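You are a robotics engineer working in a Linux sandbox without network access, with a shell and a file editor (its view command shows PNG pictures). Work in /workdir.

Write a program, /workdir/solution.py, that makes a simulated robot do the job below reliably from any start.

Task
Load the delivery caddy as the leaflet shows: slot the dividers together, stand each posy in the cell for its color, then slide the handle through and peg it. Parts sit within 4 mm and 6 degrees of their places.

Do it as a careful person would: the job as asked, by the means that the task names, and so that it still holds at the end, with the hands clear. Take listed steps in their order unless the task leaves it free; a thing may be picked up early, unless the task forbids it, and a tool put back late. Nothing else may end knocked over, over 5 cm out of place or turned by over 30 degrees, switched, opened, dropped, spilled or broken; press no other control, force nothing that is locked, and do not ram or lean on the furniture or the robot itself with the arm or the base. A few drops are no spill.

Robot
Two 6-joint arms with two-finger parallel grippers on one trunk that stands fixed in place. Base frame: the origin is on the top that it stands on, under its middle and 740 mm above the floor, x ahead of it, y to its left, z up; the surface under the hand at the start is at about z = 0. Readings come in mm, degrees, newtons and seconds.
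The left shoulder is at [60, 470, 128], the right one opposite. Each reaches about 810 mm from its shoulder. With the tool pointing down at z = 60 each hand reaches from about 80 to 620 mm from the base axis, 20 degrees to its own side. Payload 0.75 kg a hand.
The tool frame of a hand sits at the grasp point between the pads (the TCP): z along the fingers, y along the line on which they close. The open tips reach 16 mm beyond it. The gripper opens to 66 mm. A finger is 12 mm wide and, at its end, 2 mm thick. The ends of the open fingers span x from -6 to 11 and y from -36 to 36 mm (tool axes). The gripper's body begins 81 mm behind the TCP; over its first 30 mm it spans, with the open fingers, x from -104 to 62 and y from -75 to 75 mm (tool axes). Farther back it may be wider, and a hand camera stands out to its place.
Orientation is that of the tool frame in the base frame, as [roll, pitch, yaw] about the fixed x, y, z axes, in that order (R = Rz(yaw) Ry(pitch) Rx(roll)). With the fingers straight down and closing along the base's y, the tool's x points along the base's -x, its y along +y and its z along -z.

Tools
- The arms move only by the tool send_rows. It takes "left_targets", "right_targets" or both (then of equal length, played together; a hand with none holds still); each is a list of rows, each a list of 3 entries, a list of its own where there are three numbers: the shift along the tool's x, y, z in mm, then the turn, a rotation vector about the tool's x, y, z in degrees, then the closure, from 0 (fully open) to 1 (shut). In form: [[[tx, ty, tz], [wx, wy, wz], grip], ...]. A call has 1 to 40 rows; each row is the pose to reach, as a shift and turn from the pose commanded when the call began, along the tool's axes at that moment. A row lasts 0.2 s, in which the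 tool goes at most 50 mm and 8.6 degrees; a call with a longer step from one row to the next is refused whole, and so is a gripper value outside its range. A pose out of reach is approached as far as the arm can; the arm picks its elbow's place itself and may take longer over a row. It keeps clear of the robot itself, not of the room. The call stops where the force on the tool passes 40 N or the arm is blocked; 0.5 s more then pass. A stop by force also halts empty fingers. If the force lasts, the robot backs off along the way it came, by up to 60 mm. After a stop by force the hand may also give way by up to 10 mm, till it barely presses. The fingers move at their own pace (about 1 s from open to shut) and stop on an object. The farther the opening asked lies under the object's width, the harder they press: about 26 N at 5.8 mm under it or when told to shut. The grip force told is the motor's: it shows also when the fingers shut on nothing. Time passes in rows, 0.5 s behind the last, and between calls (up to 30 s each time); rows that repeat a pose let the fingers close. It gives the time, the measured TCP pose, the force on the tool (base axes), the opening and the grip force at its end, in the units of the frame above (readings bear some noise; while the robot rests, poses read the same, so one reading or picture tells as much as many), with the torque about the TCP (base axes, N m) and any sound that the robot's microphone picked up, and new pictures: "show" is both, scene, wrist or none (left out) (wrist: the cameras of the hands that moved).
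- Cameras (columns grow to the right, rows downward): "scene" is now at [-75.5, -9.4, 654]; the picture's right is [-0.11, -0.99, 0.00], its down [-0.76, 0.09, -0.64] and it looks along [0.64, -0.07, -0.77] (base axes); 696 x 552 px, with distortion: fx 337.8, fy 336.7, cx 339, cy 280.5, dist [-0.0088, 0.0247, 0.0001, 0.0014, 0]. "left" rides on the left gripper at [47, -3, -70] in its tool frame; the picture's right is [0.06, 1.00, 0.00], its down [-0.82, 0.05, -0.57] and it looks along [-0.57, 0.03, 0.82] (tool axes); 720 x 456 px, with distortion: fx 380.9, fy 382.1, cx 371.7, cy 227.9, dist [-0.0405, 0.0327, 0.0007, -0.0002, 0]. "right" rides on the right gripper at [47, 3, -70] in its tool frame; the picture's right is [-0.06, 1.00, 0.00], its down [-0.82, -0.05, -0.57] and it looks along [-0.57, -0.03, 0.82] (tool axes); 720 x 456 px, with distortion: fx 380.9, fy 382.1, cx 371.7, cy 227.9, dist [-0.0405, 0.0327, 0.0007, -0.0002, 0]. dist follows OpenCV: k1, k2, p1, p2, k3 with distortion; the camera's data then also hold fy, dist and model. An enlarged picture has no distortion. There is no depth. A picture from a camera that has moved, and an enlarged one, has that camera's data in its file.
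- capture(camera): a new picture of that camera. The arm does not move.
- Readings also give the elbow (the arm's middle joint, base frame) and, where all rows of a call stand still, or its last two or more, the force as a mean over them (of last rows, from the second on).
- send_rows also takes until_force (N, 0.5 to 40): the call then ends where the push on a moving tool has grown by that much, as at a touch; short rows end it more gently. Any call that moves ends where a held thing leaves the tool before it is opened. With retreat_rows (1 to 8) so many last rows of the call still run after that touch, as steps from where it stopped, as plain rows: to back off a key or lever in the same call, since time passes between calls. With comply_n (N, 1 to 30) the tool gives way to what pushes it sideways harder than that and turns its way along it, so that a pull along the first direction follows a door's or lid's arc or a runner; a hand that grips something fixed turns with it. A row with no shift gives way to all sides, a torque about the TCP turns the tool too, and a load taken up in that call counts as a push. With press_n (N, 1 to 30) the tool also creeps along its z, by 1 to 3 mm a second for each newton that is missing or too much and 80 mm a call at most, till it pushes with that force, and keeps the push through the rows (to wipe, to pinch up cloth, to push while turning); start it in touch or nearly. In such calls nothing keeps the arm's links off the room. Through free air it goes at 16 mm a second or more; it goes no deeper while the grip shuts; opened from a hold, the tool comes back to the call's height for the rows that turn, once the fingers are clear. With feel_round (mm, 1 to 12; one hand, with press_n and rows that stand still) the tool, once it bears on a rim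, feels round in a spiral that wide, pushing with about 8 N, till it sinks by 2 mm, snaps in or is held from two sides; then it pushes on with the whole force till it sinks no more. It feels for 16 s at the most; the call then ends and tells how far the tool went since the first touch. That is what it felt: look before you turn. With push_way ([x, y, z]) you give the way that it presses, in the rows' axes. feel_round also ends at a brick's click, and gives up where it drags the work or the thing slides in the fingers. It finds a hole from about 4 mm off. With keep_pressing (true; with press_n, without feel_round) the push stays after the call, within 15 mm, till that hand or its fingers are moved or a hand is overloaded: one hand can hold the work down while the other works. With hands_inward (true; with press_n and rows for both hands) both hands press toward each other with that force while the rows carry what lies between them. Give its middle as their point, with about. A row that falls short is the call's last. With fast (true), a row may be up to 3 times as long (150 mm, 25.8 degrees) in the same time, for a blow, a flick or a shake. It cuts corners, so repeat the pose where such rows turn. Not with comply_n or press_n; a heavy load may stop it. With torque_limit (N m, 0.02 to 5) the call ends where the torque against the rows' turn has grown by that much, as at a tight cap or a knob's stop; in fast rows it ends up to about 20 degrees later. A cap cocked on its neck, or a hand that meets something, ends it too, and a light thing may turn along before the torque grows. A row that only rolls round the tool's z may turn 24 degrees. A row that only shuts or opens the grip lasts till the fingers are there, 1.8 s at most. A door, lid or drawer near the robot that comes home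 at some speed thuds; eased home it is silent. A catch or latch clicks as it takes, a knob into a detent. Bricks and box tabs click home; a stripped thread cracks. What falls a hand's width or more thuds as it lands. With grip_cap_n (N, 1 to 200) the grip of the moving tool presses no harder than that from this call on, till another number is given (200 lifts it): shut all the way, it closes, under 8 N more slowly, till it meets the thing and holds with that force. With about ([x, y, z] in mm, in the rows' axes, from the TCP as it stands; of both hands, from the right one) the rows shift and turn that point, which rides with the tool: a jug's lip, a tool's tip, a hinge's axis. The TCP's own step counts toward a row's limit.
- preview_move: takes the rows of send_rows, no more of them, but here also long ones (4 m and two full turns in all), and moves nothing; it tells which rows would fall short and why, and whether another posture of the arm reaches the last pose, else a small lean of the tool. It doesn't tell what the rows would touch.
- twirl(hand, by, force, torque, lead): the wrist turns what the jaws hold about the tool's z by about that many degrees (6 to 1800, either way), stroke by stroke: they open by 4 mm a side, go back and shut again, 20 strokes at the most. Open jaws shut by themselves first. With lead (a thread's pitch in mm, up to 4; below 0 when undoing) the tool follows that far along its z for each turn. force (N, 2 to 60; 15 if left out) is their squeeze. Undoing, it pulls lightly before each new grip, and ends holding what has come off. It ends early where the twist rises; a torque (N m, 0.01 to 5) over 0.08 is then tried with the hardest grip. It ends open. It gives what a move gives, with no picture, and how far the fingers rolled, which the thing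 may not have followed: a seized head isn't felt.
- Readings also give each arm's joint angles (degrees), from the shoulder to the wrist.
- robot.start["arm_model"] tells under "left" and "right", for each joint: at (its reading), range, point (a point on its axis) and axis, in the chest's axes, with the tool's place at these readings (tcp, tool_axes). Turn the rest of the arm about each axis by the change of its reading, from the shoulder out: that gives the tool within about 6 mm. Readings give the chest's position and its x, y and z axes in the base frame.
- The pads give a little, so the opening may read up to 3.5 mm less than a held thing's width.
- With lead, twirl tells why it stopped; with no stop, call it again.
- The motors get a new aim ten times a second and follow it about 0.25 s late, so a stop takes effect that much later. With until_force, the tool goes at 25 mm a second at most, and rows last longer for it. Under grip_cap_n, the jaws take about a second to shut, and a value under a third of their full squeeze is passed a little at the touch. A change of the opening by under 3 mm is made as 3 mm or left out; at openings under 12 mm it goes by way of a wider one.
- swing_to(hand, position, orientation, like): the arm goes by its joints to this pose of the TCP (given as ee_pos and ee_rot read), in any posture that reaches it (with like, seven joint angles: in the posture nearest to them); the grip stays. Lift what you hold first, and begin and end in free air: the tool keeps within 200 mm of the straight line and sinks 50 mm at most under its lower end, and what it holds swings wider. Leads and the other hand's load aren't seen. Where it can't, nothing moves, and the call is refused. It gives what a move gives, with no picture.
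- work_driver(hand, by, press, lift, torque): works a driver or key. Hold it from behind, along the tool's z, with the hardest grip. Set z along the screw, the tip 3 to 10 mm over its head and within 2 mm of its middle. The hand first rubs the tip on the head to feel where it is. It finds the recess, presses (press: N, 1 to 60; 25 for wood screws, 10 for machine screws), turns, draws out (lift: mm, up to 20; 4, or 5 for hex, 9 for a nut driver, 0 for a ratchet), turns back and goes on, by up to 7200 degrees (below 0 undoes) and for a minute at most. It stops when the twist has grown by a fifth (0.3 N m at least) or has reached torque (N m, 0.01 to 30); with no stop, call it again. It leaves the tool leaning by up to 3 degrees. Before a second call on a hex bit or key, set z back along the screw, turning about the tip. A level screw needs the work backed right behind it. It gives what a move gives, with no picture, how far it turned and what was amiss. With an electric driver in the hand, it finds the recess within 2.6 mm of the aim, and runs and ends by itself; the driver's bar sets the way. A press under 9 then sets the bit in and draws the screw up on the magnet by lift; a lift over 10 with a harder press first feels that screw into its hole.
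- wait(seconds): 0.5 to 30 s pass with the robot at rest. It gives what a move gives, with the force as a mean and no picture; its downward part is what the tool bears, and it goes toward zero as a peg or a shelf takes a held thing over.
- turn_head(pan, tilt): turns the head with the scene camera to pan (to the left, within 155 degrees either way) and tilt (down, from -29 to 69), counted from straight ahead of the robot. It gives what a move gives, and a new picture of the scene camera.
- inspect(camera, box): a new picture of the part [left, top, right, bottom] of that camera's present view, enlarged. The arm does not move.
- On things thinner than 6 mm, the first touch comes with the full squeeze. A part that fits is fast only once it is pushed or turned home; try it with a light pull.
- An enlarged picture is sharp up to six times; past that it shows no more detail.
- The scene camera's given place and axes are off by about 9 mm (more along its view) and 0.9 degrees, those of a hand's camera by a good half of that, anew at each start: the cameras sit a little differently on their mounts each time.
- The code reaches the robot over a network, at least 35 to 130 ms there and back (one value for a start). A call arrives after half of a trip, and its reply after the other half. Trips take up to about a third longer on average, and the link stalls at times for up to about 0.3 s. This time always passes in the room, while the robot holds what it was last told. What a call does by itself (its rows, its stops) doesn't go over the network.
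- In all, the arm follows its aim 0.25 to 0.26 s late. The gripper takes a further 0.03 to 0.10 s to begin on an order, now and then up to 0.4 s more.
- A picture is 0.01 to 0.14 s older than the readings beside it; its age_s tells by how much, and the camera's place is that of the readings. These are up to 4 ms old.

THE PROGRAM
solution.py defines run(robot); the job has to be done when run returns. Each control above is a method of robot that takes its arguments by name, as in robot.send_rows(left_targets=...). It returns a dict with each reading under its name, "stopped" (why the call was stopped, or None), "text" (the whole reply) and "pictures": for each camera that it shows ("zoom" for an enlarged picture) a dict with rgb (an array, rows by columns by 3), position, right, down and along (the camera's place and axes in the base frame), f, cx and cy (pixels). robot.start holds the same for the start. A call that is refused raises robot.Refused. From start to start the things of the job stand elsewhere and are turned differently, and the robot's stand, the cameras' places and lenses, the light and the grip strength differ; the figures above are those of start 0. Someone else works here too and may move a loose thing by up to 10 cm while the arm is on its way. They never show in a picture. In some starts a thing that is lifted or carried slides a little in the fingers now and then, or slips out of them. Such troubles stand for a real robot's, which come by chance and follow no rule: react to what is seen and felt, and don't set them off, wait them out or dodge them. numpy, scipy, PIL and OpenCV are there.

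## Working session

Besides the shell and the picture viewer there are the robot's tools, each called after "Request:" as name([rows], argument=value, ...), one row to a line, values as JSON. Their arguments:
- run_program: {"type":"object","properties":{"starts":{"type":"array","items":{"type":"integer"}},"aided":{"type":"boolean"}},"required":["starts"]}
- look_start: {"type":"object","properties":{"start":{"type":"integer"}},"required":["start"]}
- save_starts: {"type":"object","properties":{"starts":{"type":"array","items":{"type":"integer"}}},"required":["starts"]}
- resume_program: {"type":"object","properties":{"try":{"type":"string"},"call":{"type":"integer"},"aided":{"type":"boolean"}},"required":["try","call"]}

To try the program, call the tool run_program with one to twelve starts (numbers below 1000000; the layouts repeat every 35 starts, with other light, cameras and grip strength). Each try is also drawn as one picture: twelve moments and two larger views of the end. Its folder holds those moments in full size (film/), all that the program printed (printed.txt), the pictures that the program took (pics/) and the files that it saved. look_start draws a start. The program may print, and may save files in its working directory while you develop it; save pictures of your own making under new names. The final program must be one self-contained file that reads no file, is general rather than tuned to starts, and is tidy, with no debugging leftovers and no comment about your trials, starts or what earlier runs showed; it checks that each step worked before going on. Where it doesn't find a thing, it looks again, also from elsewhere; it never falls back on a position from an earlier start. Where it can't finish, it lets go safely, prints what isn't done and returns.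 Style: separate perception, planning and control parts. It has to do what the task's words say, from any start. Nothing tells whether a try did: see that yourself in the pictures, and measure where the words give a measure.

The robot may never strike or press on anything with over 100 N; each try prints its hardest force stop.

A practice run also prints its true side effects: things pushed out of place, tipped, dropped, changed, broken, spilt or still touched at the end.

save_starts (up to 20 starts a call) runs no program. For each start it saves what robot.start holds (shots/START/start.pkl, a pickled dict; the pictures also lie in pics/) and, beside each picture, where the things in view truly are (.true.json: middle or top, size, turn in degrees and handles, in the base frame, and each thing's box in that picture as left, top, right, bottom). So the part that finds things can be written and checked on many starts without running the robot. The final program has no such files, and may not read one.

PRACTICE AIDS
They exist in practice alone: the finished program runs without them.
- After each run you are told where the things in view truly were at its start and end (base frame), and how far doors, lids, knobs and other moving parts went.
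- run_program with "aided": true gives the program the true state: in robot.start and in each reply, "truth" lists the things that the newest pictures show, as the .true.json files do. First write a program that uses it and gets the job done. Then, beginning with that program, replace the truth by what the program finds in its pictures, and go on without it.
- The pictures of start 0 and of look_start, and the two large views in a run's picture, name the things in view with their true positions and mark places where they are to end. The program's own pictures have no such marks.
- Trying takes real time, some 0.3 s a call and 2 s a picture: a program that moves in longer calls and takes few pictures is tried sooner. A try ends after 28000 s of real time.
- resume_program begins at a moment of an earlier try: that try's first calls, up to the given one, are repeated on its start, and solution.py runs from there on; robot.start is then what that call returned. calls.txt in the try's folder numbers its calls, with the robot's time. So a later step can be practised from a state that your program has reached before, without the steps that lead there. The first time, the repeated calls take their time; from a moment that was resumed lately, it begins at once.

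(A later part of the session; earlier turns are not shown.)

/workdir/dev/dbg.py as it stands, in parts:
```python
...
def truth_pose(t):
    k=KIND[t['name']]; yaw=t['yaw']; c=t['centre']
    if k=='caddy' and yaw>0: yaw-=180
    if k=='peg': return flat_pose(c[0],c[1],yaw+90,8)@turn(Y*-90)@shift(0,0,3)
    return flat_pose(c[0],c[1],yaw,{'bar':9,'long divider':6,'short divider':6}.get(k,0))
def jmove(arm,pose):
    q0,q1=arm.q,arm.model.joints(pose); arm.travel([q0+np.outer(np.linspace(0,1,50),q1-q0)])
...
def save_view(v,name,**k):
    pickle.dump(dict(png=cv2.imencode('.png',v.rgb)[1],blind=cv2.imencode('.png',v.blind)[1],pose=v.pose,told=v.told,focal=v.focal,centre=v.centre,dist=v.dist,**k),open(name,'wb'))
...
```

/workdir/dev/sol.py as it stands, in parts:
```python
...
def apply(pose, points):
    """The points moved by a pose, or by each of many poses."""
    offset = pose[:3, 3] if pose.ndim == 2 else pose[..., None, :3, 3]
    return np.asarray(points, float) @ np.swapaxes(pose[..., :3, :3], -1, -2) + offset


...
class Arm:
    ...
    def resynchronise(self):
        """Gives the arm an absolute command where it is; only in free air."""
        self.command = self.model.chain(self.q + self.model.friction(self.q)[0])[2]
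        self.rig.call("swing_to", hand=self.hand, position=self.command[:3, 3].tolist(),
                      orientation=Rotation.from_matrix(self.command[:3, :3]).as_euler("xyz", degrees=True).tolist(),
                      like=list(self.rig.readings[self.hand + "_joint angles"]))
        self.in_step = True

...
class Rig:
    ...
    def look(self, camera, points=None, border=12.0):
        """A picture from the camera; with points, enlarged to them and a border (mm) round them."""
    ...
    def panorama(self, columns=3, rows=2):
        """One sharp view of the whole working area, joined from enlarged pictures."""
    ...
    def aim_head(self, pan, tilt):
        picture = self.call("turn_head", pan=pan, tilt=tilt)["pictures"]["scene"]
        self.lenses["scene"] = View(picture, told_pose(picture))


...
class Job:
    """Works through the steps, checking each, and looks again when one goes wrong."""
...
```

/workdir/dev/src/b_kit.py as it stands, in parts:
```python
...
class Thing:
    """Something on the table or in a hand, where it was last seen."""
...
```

```bash
cd /workdir/dev && cat dbg.py trace.py e2.py t1.py build.py mont.py; ls ../runs ../runs/009* ; cat ../runs/009*/out.txt | cut -c1-170 | head -120
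```

```text
import sys,pickle,time,traceback
np.set_printoptions(precision=2,suppress=True,linewidth=200)
_n=[0]
def overlay(views,shape,pose,others=(),tag=''):
    ims=[]
    for v in views:
        im=cv2.convertScaleAbs(v.rgb,alpha=min(2.5,115/v.rgb[v.blind==0].mean()) if (v.blind==0).any() else 1)[...,::-1].copy(); o=Outline(v,shape,pose,pose,others)
        im[cv2.morphologyEx(v.blind,cv2.MORPH_GRADIENT,np.ones((2,2)))>0]=(255,0,255)
        for p in np.rint(o.pixels).astype(int): im[p[1]:p[1]+2,p[0]:p[0]+2]=(0,255,0)
        ims.append(im)
    H=max(i.shape[0] for i in ims)
    _n[0]+=1; cv2.imwrite(f'o{_n[0]:03d}_{tag}.jpg',np.hstack([np.pad(i,((0,H-i.shape[0]),(0,0),(0,0))) for i in ims])); return _n[0]
KIND={'delivery caddy':'caddy','handle bar':'bar','handle peg':'peg','table posy':'posy','long divider':'long divider','short divider':'short divider'}
def truth_pose(t):
    k=KIND[t['name']]; yaw=t['yaw']; c=t['centre']
    if k=='caddy' and yaw>0: yaw-=180
    if k=='peg': return flat_pose(c[0],c[1],yaw+90,8)@turn(Y*-90)@shift(0,0,3)
    return flat_pose(c[0],c[1],yaw,{'bar':9,'long divider':6,'short divider':6}.get(k,0))
def jmove(arm,pose):
    q0,q1=arm.q,arm.model.joints(pose); arm.travel([q0+np.outer(np.linspace(0,1,50),q1-q0)])
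def say(a,t=''):
    r=a.rig.readings; h=a.hand; print(t,r['time_s'],h,a.pose[:3,3].round(1),'F',r[h+'_wrist_force'],'o',r[h+'_opening'],r[h+'_grasp_force'],r['stopped'] or '',r.get('sound',''))
def save_view(v,name,**k):
    pickle.dump(dict(png=cv2.imencode('.png',v.rgb)[1],blind=cv2.imencode('.png',v.blind)[1],pose=v.pose,told=v.told,focal=v.focal,centre=v.centre,dist=v.dist,**k),open(name,'wb'))
def load_view(name):
    d=pickle.load(open(name,'rb')); T=d['told']
    v=View(dict(rgb=cv2.imdecode(d['png'],-1),position=T[:3,3],right=T[:3,0],down=T[:3,1],along=T[:3,2],f=d['focal'][0],fy=d['focal'][1],cx=d['centre'][0]+.5,cy=d['centre'][1]+.5,dist=d['dist']),d['pose'])
    v.blind=cv2.imdecode(d['blind'],-1); return v,d
LOG=[]
def wrap(cls,name,before=None,after=None):
    f=getattr(cls,name)
    def g(self,*a,**k):
        b=before(self,*a,**k) if before else None
        r=f(self,*a,**k)
        if after: after(self,r,b,*a,**k)
        return r
    setattr(cls,name,g)
TR={'t':None,'calls':0,'pics':0}
def _call(self,r,b,name,**k):
    TR['calls']+=1; TR['pics']+=len(r.get('pictures') or {})
    if r.get('truth'): TR['t']=r['truth']
    if r.get('stopped') or r.get('sound') or 'sound' in r.get('text','') : print('   !! call',TR['calls'],name,r.get('stopped'),'|',[l for l in r['text'].split('\n') if 'sound' in l or 'heard' in l])
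wrap(Rig,'call',after=_call)
def true_of(thing):
    if not TR['t']: return ''
    c=apply(thing.pose,(thing.shape.corners.max(0)+thing.shape.corners.min(0))/2)
    ts=[t for t in TR['t'] if KIND.get(t['name'])==thing.kind]
    if not ts: return ''
    t=min(ts,key=lambda t:norm(c-t['centre'])); return f"err {(c-t['centre']).round(1)} tilt {t['tilt']}"
_find=Scene.find
def find(self,views,thing,spread,pivot=None,*a,**k):
    t0=time.time(); P=thing.pose
    try: f=_find(self,views,thing,spread,pivot,*a,**k)
    except Setback:
        print('   NOT FOUND',thing,'o',overlay(views,thing.shape,P,self.others(thing),'lost'),true_of(thing)); raise
    pv=shift(P[:3,3]) if pivot is None else pivot; d=twist_of(inv(pv)@f.pose@inv(P)@pv)
    if thing.kind!='caddy' or norm(d)>1:
        print(f'   find {thing} q{f.quality:.2f} n{f.count} d',d.round(1),true_of(Thing(thing.kind,f.pose)),'o',overlay(views,thing.shape,f.pose,self.others(thing),thing.kind[:4]))
    return f
Scene.find=find
def _plan(self,r,t0,thing,ways):
    m=r[1]; print(f'  plan {thing} {thing.position.round(0)} {r[0]:.1f}',type(m).__name__,m and m.arm.hand,f'lean {angle_between(m.grip[:3,2],-Z):.0f} at {m.grip[0,3]:.0f}' if isinstance(m,Pick) else '',f'({time.time()-t0:.1f}s) call',TR['calls'])
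wrap(Planner,'next_move',lambda *a:time.time(),_plan)
wrap(Arm,'set_opening',after=lambda s,r,b,o,**k:o==0 and say(s,'   grip'))
def _fb(self,path,*a,**k): return self.q,self.load.copy(),self.wander.copy()
wrap(Arm,'follow',_fb,lambda s,r,b,path,rest=0,learn=True:LOG.append((s.hand,*b,np.array(path),s.q,learn,str(s.held))))
def note(self,arm,n,stage):
    r=self.rig.readings; h=arm.hand
    print('   stage',n,twist_of(inv(self.scene.caddy.pose@stage.pose)@arm.held.pose).round(1),'F',r[h+'_wrist_force'],'o',r[h+'_opening'])
Job.note=note
def truth_things(tr):
    cols=iter(FRONT_ROW+BACK_ROW)
    T=[Thing(KIND[t['name']],truth_pose(t),next(cols) if t['name']=='table posy' else None) for t in tr]
    return T+[Thing('rack',T[1].pose@shift(0,0,-6))]
import os
def aided_setup(job,robot,use_cache=True):
    rig=job.rig; sc=job.scene; tr=robot.start['truth']; key='/workdir/dev/cache/%s.pkl'%('_'.join(map(str,robot.start['left_ee_pos']))+str(robot.start['pictures']['scene']['f']))
    for a in job.arms: a.resynchronise(); jmove(a,a.model.parked)
    rig.aim_head(0,56); v=rig.panorama(); save_view(v,'pano.pkl',truth=tr)
    sc.things=truth_things(tr); sc.caddy=sc.things[0]
    f=camera_from_caddy(v,sc.caddy,[6,6,12,1,1,1]); rig.scene_mount=inv(v.told)@f.pose
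    z=rig.look('scene',apply(sc.caddy.pose,sc.caddy.shape.corners)); f=camera_from_caddy(z,sc.caddy,[3,3,3,.3,.3,.3]); rig.scene_mount=inv(z.told)@f.pose; save_view(rig.place_view('scene',z),'caddy.pkl')
    rig.place_view('scene',v); sc.clutter=Clutter(v,sc.things); cv2.imwrite('heights.png',cv2.resize(sc.clutter.heights[::-1,::-1]*8,None,fx=4,fy=4,interpolation=0))
    E=pickle.load(open(key,'rb')) if use_cache and os.path.exists(key) else None
    for a in job.arms[::-1]:
        if E: a.model.set_errors(E[a.hand])
        else: job.calibrate(a); print(a.model.errors.round(1),norm(a.calibration.misfits(),axis=1).round(1))
        job.stand_by(a)
    pickle.dump({a.hand:a.model.errors for a in job.arms},open(key,'wb'))
def tru(name,near=None):
    ts=[t for t in TR['t'] if KIND.get(t['name'])==name]
    if near is not None: ts=[min(ts,key=lambda t:norm(near-t['centre']))]
    return [(t['centre'],t['tilt']) for t in ts]
def run(robot):
    sys.stdout=open('out.txt','w',buffering=1); T0=time.time()
    job=Job(robot); rig=job.rig; sc=job.scene; tr=robot.start['truth']
    try:
        for a in job.arms: a.resynchronise(); jmove(a,a.model.parked)
        rig.aim_head(0,56); v=rig.panorama(); save_view(v,'pano.pkl',truth=tr)
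        sc.things=truth_things(tr); sc.caddy=sc.things[0]
        f=camera_from_caddy(v,sc.caddy,[6,6,12,1,1,1]); rig.scene_mount=inv(v.told)@f.pose
        z=rig.look('scene',apply(sc.caddy.pose,sc.caddy.shape.corners)); f=camera_from_caddy(z,sc.caddy,[3,3,3,.3,.3,.3]); rig.scene_mount=inv(z.told)@f.pose
        rig.place_view('scene',v); sc.clutter=Clutter(v,sc.things); cv2.imwrite('heights.png',cv2.resize(sc.clutter.heights[::-1,::-1]*8,None,fx=4,fy=4,interpolation=0))
        for a in job.arms[::-1]:
            job.calibrate(a); print(a.model.errors,norm(a.calibration.misfits(),axis=1)); job.stand_by(a)
        for s in STEPS:
            print('==',s.name,'t',rig.readings['time_s'],'real',round(time.time()-T0))
            try: job.do(s)
            except Setback as e:
                print('SETBACK',e); rig.look('scene')
                for a in job.arms:
                    if a.held and a.opening>.8: job.release(a)
                    a.held=None; a.set_opening(50); a.glide(shift(60*Z)@a.pose)
    except Exception: traceback.print_exc(file=sys.stdout)
    pickle.dump(LOG,open('log.pkl','wb')); print('done',TR['calls'],TR['pics'],time.time()-T0)
import sys; sys.path.insert(0,'/workdir')
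from solution import *
for n in map(int,sys.argv[1:]):
    s=pickle.load(open(f'../shots/{n}/start.pkl','rb'))
    class R: start=s
    import json
    job=Job(R); rig=job.rig; sc=job.scene; tr=json.load(open(f'../shots/{n}/pics/000_scene.true.json'))['things']
    sc.things=truth_things(tr); sc.caddy=sc.things[0]
    v=rig.mask_robot(rig.place_view('scene',View(s['pictures']['scene'],None))); v.pose=camera_from_caddy(v,sc.caddy,[6,6,12,1,1,1]).pose
    sc.clutter=Clutter(v,sc.things)
    for a in job.arms: q=job.planner.lookout(a); print(q,a.model.tool(q)[:3,3],len(job.planner.viewpoints(a,sc.caddy.position+50*Z,(240,400))))
    for st in STEPS:
        ways=ways_in(st.kind,st.seat); P=[(*job.planner.next_move(t,ways),t) for t in sc.loose(st.kind,st.colour)]
        _,m,t=min(P,key=lambda p:p[0]); t.seat=st.seat; sc.move_caddy(sc.caddy.pose)
    t0=time.time(); print(len(job.planner.route(job.arms[0],job.planner.lookout(job.arms[0]))),time.time()-t0)
import glob,sys
src=''.join(open(f).read() for f in sorted(glob.glob('/workdir/dev/src/*.py')))
open('/workdir/dev/sol.py','w').write(src)
extra=''.join('\n\n'+open(f).read() for f in sys.argv[1:])
open('/workdir/solution.py','w').write(src+extra)
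import sys,cv2,numpy as np
# usage: mont.py cols width files...
cols=int(sys.argv[1]); w=int(sys.argv[2]); fs=sys.argv[3:]
ims=[cv2.imread(f) for f in fs]
h=max(int(i.shape[0]*w/i.shape[1]) for i in ims)
out=[]
for f,i in zip(fs,ims):
    j=cv2.resize(i,(w,int(i.shape[0]*w/i.shape[1])),interpolation=cv2.INTER_AREA if w<i.shape[1] else cv2.INTER_CUBIC)
    k=np.zeros((h,w,3),np.uint8);k[:j.shape[0]]=j
    cv2.putText(k,f.split('/')[-1][:-4],(3,14),0,0.5,(0,255,255),1)
    out.append(k)
while len(out)%cols: out.append(np.zeros_like(out[0]))
cv2.imwrite('/workdir/dev/m.png',np.vstack([np.hstack(out[i:i+cols]) for i in range(0,len(out),cols)]))
../runs:
003_start0
004_start0
005_start0
005_start4
005_start8
006_start2
006_start30
007_start2
007_start30
008_start0
009_start0
010_start0

../runs/009_start0:
calls.txt
film
film.png
heights.png
log.pkl
o001_long.jpg
o002_long.jpg
o003_long.jpg
o004_long.jpg
o005_long.jpg
o006_shor.jpg
o007_shor.jpg
o008_shor.jpg
o009_shor.jpg
o010_shor.jpg
o011_shor.jpg
o012_shor.jpg
o013_shor.jpg
o014_shor.jpg
o015_shor.jpg
o016_shor.jpg
o017_posy.jpg
o018_posy.jpg
o019_posy.jpg
o020_posy.jpg
o021_posy.jpg
o022_posy.jpg
o023_posy.jpg
o024_posy.jpg
o025_posy.jpg
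o026_posy.jpg
o027_posy.jpg
o028_posy.jpg
o029_posy.jpg
o030_posy.jpg
o031_posy.jpg
o032_posy.jpg
o033_posy.jpg
o034_posy.jpg
o035_posy.jpg
o036_posy.jpg
o037_posy.jpg
o038_posy.jpg
o039_posy.jpg
o040_posy.jpg
o041_posy.jpg
o042_posy.jpg
o043_posy.jpg
o044_posy.jpg
o045_posy.jpg
o046_posy.jpg
o047_posy.jpg
o048_posy.jpg
o049_posy.jpg
o050_posy.jpg
o051_posy.jpg
o052_posy.jpg
o053_posy.jpg
o054_posy.jpg
o055_posy.jpg
o056_posy.jpg
o057_posy.jpg
o058_posy.jpg
o059_posy.jpg
o060_posy.jpg
o061_posy.jpg
o062_posy.jpg
o063_posy.jpg
o064_posy.jpg
o065_posy.jpg
o066_posy.jpg
o067_bar.jpg
o068_bar.jpg
o069_bar.jpg
o070_bar.jpg
o071_bar.jpg
o072_bar.jpg
o073_peg.jpg
o074_peg.jpg
o075_lost.jpg
o076_peg.jpg
o077_peg.jpg
o078_peg.jpg
o079_peg.jpg
o080_peg.jpg
o081_peg.jpg
out.txt
pano.pkl
pics
printed.txt
solution.py
[ -0.44  -0.28  -0.57   1.92   3.53  -1.55   1.5    0.1  -12.1   -0.03   0.66  -0.57  10.8   -1.94  -4.55   0.04   0.61   0.01] [1.28 1.72 1.2  0.34 1.65 0.97 1.31]
[ 0.19 -0.31  0.07 -1.89  0.52 -0.07  1.73  0.48 -4.31  0.41  0.17 -0.04 -0.81 -3.19 -3.88  0.13  0.23 -0.15] [0.87 1.11 1.35 0.81 0.79 0.87 0.82]
== the long divider t 111.9 real 89
  plan long divider [400. 331.   6.] 0.3 Pick left lean 0 at -18 (0.1s) call 58
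   find long divider q0.92 n509 d [-0.2  0.4 -1.8 -0.  -0.   0.2] err [-0.2  0.4 -1.8] tilt 0 o 1
   grip 120.0 left [380.7 331.3  45.3] F [0.9, 1.1, 3.9] o 2.9 25.6  
  plan long divider [399. 332.  51.] 0.0 Insert left  (0.0s) call 65
   find long divider q0.87 n844 d [ 0.8  0.3  0.6 -0.6  0.  -0.2] err [ 0.9  0.5 -1.8] tilt 0 o 2
   stage 0 [-1.1 -1.5  3.4  0.   0.  -0.2] F [-0.3, 0.1, -2.6] o 2.9
   stage 1 [ 0.2  0.6 -0.   0.1 -0.1  0.2] F [0.4, -0.6, 2.4] o 2.9
   find long divider q0.94 n778 d [-0.7 -0.   0.3  0.1  0.   0. ] err [ 0.8 -0.2 -2.7] tilt 1 o 3
   stage 2 [ 0.3  0.7  0.1  0.3 -0.3  0.2] F [4.1, -6.6, 0.4] o 2.9
   stage 3 [ 0.2 -0.2 -2.2 -0.3  0.  -0. ] F [0.7, -2.1, 2.0] o 2.9
   stage 4 [ 0.1 -0.1 -2.  -0.1  0.1 -0.1] F [1.5, -2.2, 2.2] o 2.9
   stage 5 [-0.2 -0.2 -0.5 -0.1  0.3  0.1] F [1.3, -0.2, 7.0] o 2.9
   find long divider q0.86 n501 d [-0.3 -0.1 -0.1  0.2 -0.5  0.1] err [ 0.6 -0.3 -2.2] tilt 0 o 4
   stage end [ 0.4 -0.5 -0.2 -0.3 -0.2 -0. ] F [1.3, -0.2, 7.0] o 2.9
   find long divider q0.85 n796 d [-0.7  0.9  0.1 -0.   0.4 -0.1] err [ 0.1  0.6 -2.1] tilt 0 o 5
== the right short divider t 151.9 real 131
  plan short divider [325. 295.   6.] 0.9 Pick left lean 15 at -36 (0.1s) call 100
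  plan short divider [475. 295.   6.] 0.9 Pick left lean 15 at -36 (0.1s) call 100
  plan short divider [400. 259.   6.] 1.4 Pick left lean 15 at 28 (0.1s) call 100
   find short divider q0.83 n233 d [ 0.   0.4 -0.1  0.  -0.   0.2] err [ 0.   0.4 -0.1] tilt 0 o 6
   grip 163.6 left [289.8 295.2  48. ] F [-0.8, -1.5, 5.8] o 2.9 25.7  
  plan short divider [324. 295.  50.] 0.4 Insert left  (0.0s) call 108
   find short divider q0.92 n303 d [0.7 0.3 2.  0.  2.3 0.1] err [ 0.6 -0.2 -1.6] tilt 2 o 7
   stage 0 [-0.5 -1.7  1.8 -0.4  0.2 -0. ] F [3.6, -7.5, -0.5] o 2.9
   stage 1 [ 0.5  1.  -2.4  0.4  0.1  0.2] F [-2.1, 7.8, -1.4] o 2.9
   stage 2 [-0.5  0.6 -2.9  0.2  0.1 -0.3] F [1.7, -6.7, 1.2] o 2.9
   stage 3 [ 1.8  1.   2.1  0.1 -0.1 -0.1] F [1.8, -6.8, -1.1] o 2.9
   stage 4 [ 1.  -0.7 -0.8 -0.  -0.2 -0.1] F [-1.6, 6.0, -1.7] o 2.9
   stage 5 [ 0.1 -1.7 -1.  -0.   0.1 -0.3] F [-0.2, -1.5, 2.0] o 2.9
   stage 6 [-0.6 -0.8 -1.9 -0.1  0.3 -0.1] F [1.0, -1.7, 2.6] o 2.9
   stage 7 [-0.2 -0.8  0.1 -0.1  0.2 -0.1] F [0.8, -1.1, 4.8] o 2.9
   find short divider q0.89 n101 d [ 0.1 -0.   0.2  0.7 -0.5 -0.1] err [ 1.1  0.1 -1.8] tilt 0 o 8
   stage end [ 0.1 -1.3  0.2 -0.8 -0.3 -0.2] F [0.8, -1.1, 4.8] o 2.9
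   find short divider q0.94 n217 d [-0.   0.2 -0.1  0.1  0.1 -0. ] err [ 1.1  0.2 -1.9] tilt 0 o 9
== the middle short divider t 191.4 real 173
  plan short divider [475. 295.   6.] 0.4 Pick left lean 15 at -24 (0.1s) call 138
  plan short divider [400. 259.   6.] 0.4 Pick left lean 0 at 26 (0.1s) call 138
   find short divider q0.95 n295 d [-0.7  1.6 -1.7  0.   0.   0.1] err [-0.7  0.6 -1.7] tilt 0 o 10
   grip 201.8 left [426.  260.9  44.8] F [1.6, -1.1, 5.3] o 2.9 25.7  
  plan short divider [400. 261.  51.] 0.2 Insert left  (0.0s) call 145
   find short divider q0.90 n429 d [-0.1  0.5  0.7 -0.4  0.3 -0.2] err [ 0.7  0.1 -2.4] tilt 4 o 11
   stage 0 [ 0.2 -0.1  2.4 -0.1 -0.2  0.2] F [4.9, -6.6, 0.4] o 2.9
   stage 1 [-0.1 -0.2 -0.2  0.   0.  -0. ] F [1.7, -2.6, -3.0] o 2.9
   stage 2 [ 0.4  0.4 -1.7 -0.  -0.2 -0.1] F [-0.5, 0.3, 1.6] o 2.9
   stage 3 [ 1.2  0.9  1.2  0.1  0.1 -0.1] F [4.8, -6.4, -1.1] o 2.9
   stage 4 [ 1.  -1.4  2.3 -0.2 -0.2  0.2] F [-2.6, 6.4, -0.1] o 3.0
   stage 5 [ 0.8 -1.5  6.6 -0.6 -0.2 -0.1] F [-0.1, 0.3, 8.2] o 2.9
   stage 6 [ 2.8 -1.9 14.8 -0.8 -0.6  0.2] F [-0.7, 3.3, 19.4] o 3.1
   stage 7 [ 3.2 -2.7 26.  -1.6 -1.1  0.3] F [-6.0, 8.5, 35.0] o 3.1
   find short divider q0.87 n395 d [-0.4  0.4 -0.8 -2.3 11.  -1.1] err [ 0.5  0.3 -2.5] tilt 10 o 12
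   stage end [-2.2 -1.4 31.9  0.6  9.9  1.3] F [-6.0, 8.5, 35.0] o 3.1
SETBACK the left arm stopped: out of reach
== the left short divider t 230.8 real 220
  plan short divider [475. 295.   6.] 0.9 Pick left lean 15 at -36 (0.1s) call 171
  plan short divider [315.  44.  40.] 0.9 Pick left lean 30 at -26 (0.2s) call 171
   find short divider q0.81 n261 d [-1.4  2.3 -1.   0.  -0.   0.3] err [-0.4  0.3 -1. ] tilt 0 o 13
   grip 242.6 left [437.5 297.1  46.6] F [-0.7, -0.5, 5.9] o 2.9 25.8  
  plan short divider [474. 298.  52.] 0.6 Insert left  (0.0s) call 180
   find short divider q0.87 n350 d [-0.3  0.6  1.3  0.2 -0.1 -0.3] err [-0.3 -0.3 -1.5] tilt 4 o 14
   stage 0 [ 0.4 -0.6  2.1 -0.2  0.1  0.1] F [0.8, -1.1, -2.9] o 2.9
   stage 1 [-0.2  0.7  0.7  0.2  0.2 -0. ] F [2.4, -4.9, -1.3] o 2.9
   stage 2 [0.3 0.3 1.7 0.  0.  0.2] F [0.2, 0.1, 1.2] o 2.9
   stage 3 [ 2.2 -0.1  1.9 -0.1 -0.1  0.1] F [2.9, -4.3, 0.6] o 2.9
   stage 4 [ 2.1 -1.   6.9 -0.3 -0.6 -0.2] F [-3.7, 7.3, 7.7] o 3.0
   stage 5 [ 1.2 -0.1  1.8 -0.1 -0.   0. ] F [0.8, 0.9, 5.2] o 2.9
   stage 6 [ 0.6  0.2  0.3  0.2 -0.1 -0.1] F [-0.5, 0.2, 4.3] o 2.9
   stage 7 [ 0.6 -0.1  1.2 -0.  -0.3 -0.2] F [-1.2, -0.1, 5.4] o 2.9
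   find short divider q0.95 n170 d [-1.   0.   0.1 -0.8  0.9  0. ] err [ 1.4  0.2 -2.2] tilt 1 o 15
   stage end [ 1.   0.6  0.8  0.7  0.6 -0. ] F [-1.2, -0.1, 5.4] o 2.9
   find short divider q0.97 n294 d [-0.  -0.2 -0.3 -0.4 -0.2 -0.3] err [ 1.3  0.1 -1.5] tilt 0 o 16
== the yellow posy of the back row t 265.2 real 258
  plan yellow posy [ 103. -316.    0.] 1.2 Pick right lean 45 at -0 (0.0s) call 203
  plan yellow posy [ 132. -151.    0.] 0.1 Pick right lean 45 at -1 (0.1s) call 203
   find yellow posy q0.65 n114 d [ 1.1  0.2 -1.4 -0.   0.   0. ] err [ 1.1  0.2 -1.4] tilt 0 o 17
   grip 280.8 right [ 130.  -150.6   72.2] F [-1.2, 0.9, 6.2] o 32.6 16.4  
  plan yellow posy [ 132. -154.   43.] 0.1 Insert right  (0.0s) call 211
   find yellow posy q0.69 n189 d [ 2.1  0.8  1.5  0.2  0.7 -0.1] err [-0.3  0.2 -1. ] tilt 2 o 18
   stage 0 [-0.6  0.7 -1.3  0.2  0.2  0.2] F [0.0, 1.1, -3.9] o 29.0
   stage 1 [-0.8  0.5  0.7  0.3  0.2  0.1] F [1.0, -0.5, -4.6] o 29.0
   stage 2 [-1.3  0.1 -4.1  0.4 -0.1 -0.2] F [-0.9, -1.8, -0.3] o 29.0
   stage 3 [ 0.1 -1.7  0.8 -0.4 -0.1 -0. ] F [2.8, 1.7, 6.4] o 29.0
   find yellow posy q0.83 n134 d [ 0.1  0.5 -0.3  0.7 -0.3 -0.3] err [-0.4 -0.6 -1.1] tilt 0 o 19
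   stage end [-0.3 -1.9  0.9 -0.9  0.5 -0.3] F [2.8, 1.7, 6.4] o 29.0
   find yellow posy q0.79 n211 d [-2.7 -0.2 -0.1  0.1  0.1  0. ] err [ 0.   0.1 -1.2] tilt 0 o 20
== the pink posy of the back row t 299.9 real 293
  plan pink posy [ 411. -278.    0.] 4.4 Pick right lean 45 at -4 (1.2s) call 228
  plan pink posy [ 310. -325.    0.] 2.9 Pick right lean 45 at -1 (0.1s) call 228
   find pink posy q0.73 n228 d [ 2.2  0.9 -1.7 -0.  -0.  -0. ] err [ 2.2  0.9 -1.7] tilt 0 o 21
   grip 315.1 right [ 312.6 -326.8   72.8] F [0.5, -1.6, 4.1] o 31.5 17.6  
  plan pink posy [ 311. -326.   42.] 2.9 Insert right  (0.0s) call 235
   find pink posy q0.74 n202 d [ 1.2  1.2  0.2  0.5 -0.2 -0.2] err [ 0.3  0.2 -1.6] tilt 1 o 22
   stage 0 [-2.5 -0.7 -1.6 -0.4  0.2  0.2] F [-5.0, -6.7, -3.2] o 29.5
   stage 1 [ 0.6  0.3  0.5 -0.   0.2  0. ] F [-0.7, 1.2, 0.7] o 29.5
   stage 2 [ 0.5 -0.7 -0.6 -0.2  0.  -0.2] F [1.5, 1.7, 0.3] o 29.5
   stage 3 [-0.7  1.1  0.8  0.4 -0.   0.1] F [1.1, 1.3, 2.4] o 29.5
   find pink posy q0.94 n85 d [ 0.   0.1 -0.1  0.3  0.2 -0.1] err [ 0.   0.  -1.2] tilt 0 o 23
   stage end [-0.4  0.9  0.8  0.2 -0.2 -0. ] F [1.1, 1.3, 2.4] o 29.5
   find pink posy q0.75 n162 d [ 0.1  0.2  0.2 -0.1  0.1  0. ] err [ 0.3  0.2 -1. ] tilt 0 o 24
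== the purple posy of the back row t 333.7 real 329
  plan purple posy [ 553. -358.    0.] 1.2 Pick right lean 45 at -3 (0.1s) call 251
  plan purple posy [ 223. -335.    0.] 1.3 Pick right lean 45 at 4 (0.1s) call 251
   find purple posy q0.68 n158 d [ 0.5  1.8 -0.9 -0.   0.  -0. ] err [ 0.5  1.8 -0.9] tilt 0 o 25
   grip 351.2 right [ 551.2 -354.4   74.4] F [-5.5, -2.7, 2.9] o 29.8 16.1  
  plan purple posy [ 552. -354.   42.] 1.8 Insert right  (0.0s) call 261
   find purple posy q0.74 n171 d [-0.5 -1.3  0.6  0.7 -2.1 -0.3] err [ 0.1  0.5 -1.2] tilt 1 o 26
   stage 0 [-1.  -0.9  0.9 -0.   0.1  0.2] F [2.8, 10.6, 0.3] o 29.7
   stage 1 [ 1.  -0.7 -0.4 -0.3 -0.1 -0. ] F [-2.3, -8.6, -2.5] o 29.7
   stage 2 [-0.6  0.8 -2.5  0.  -0.1 -0.1] F [0.3, -0.1, -0.1] o 29.1
   stage 3 [-0.9  0.9  3.4  0.3 -0.2  0.4] F [-2.1, 3.7, 10.5] o 29.1
   find purple posy q0.81 n101 d [ 2.2 -0.3  1.1 -0.2 -1.   0.1] err [-0.9  0.9 -1.9] tilt 2 o 27
   stage end [-0.6  1.1  1.1  1.  -1.   0.5] F [-2.1, 3.7, 10.5] o 29.1
   find purple posy q0.72 n142 d [-0.2  0.6 -0.1 -0.3  0.3 -0. ] err [ 0.2  0.9 -1. ] tilt 0 o 28
== the white posy of the back row t 377.3 real 374
  plan white posy [ 241. -205.    0.] 4.4 Pick left lean 55 at -3 (1.3s) call 285
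  plan white posy [ 358. -179.    0.] 5.4 Pick right lean 0 at 2 (0.9s) call 285
   find white posy q0.61 n98 d [ 0.   0.7 -0.5 -0.  -0.  -0. ] err [ 0.   0.7 -0.5] tilt 0 o 29
   grip 397.1 left [ 237.6 -202.3   74.7] F [-0.6, 8.4, 1.7] o 29.3 15.7  
```

```bash
cd /workdir/dev && cat > e4.py <<'EOF'
def run(robot):
    T0=time.time()
    job=Job(robot); rig=job.rig; tr=robot.start['truth']
    for a in job.arms: a.resynchronise(); jmove(a,a.model.parked)
    rig.aim_head(0,56); v=rig.panorama(); save_view(v,'pano.pkl',truth=tr)
    c=Thing('caddy',truth_pose(tr[0]))
    save_view(rig.look('scene',apply(c.pose,c.shape.corners),25),'caddy.pkl')
    print(round(T0%10000),round(time.time()-T0))
EOF
python3 build.py dbg.py e4.py
```

```text
(no output)
```

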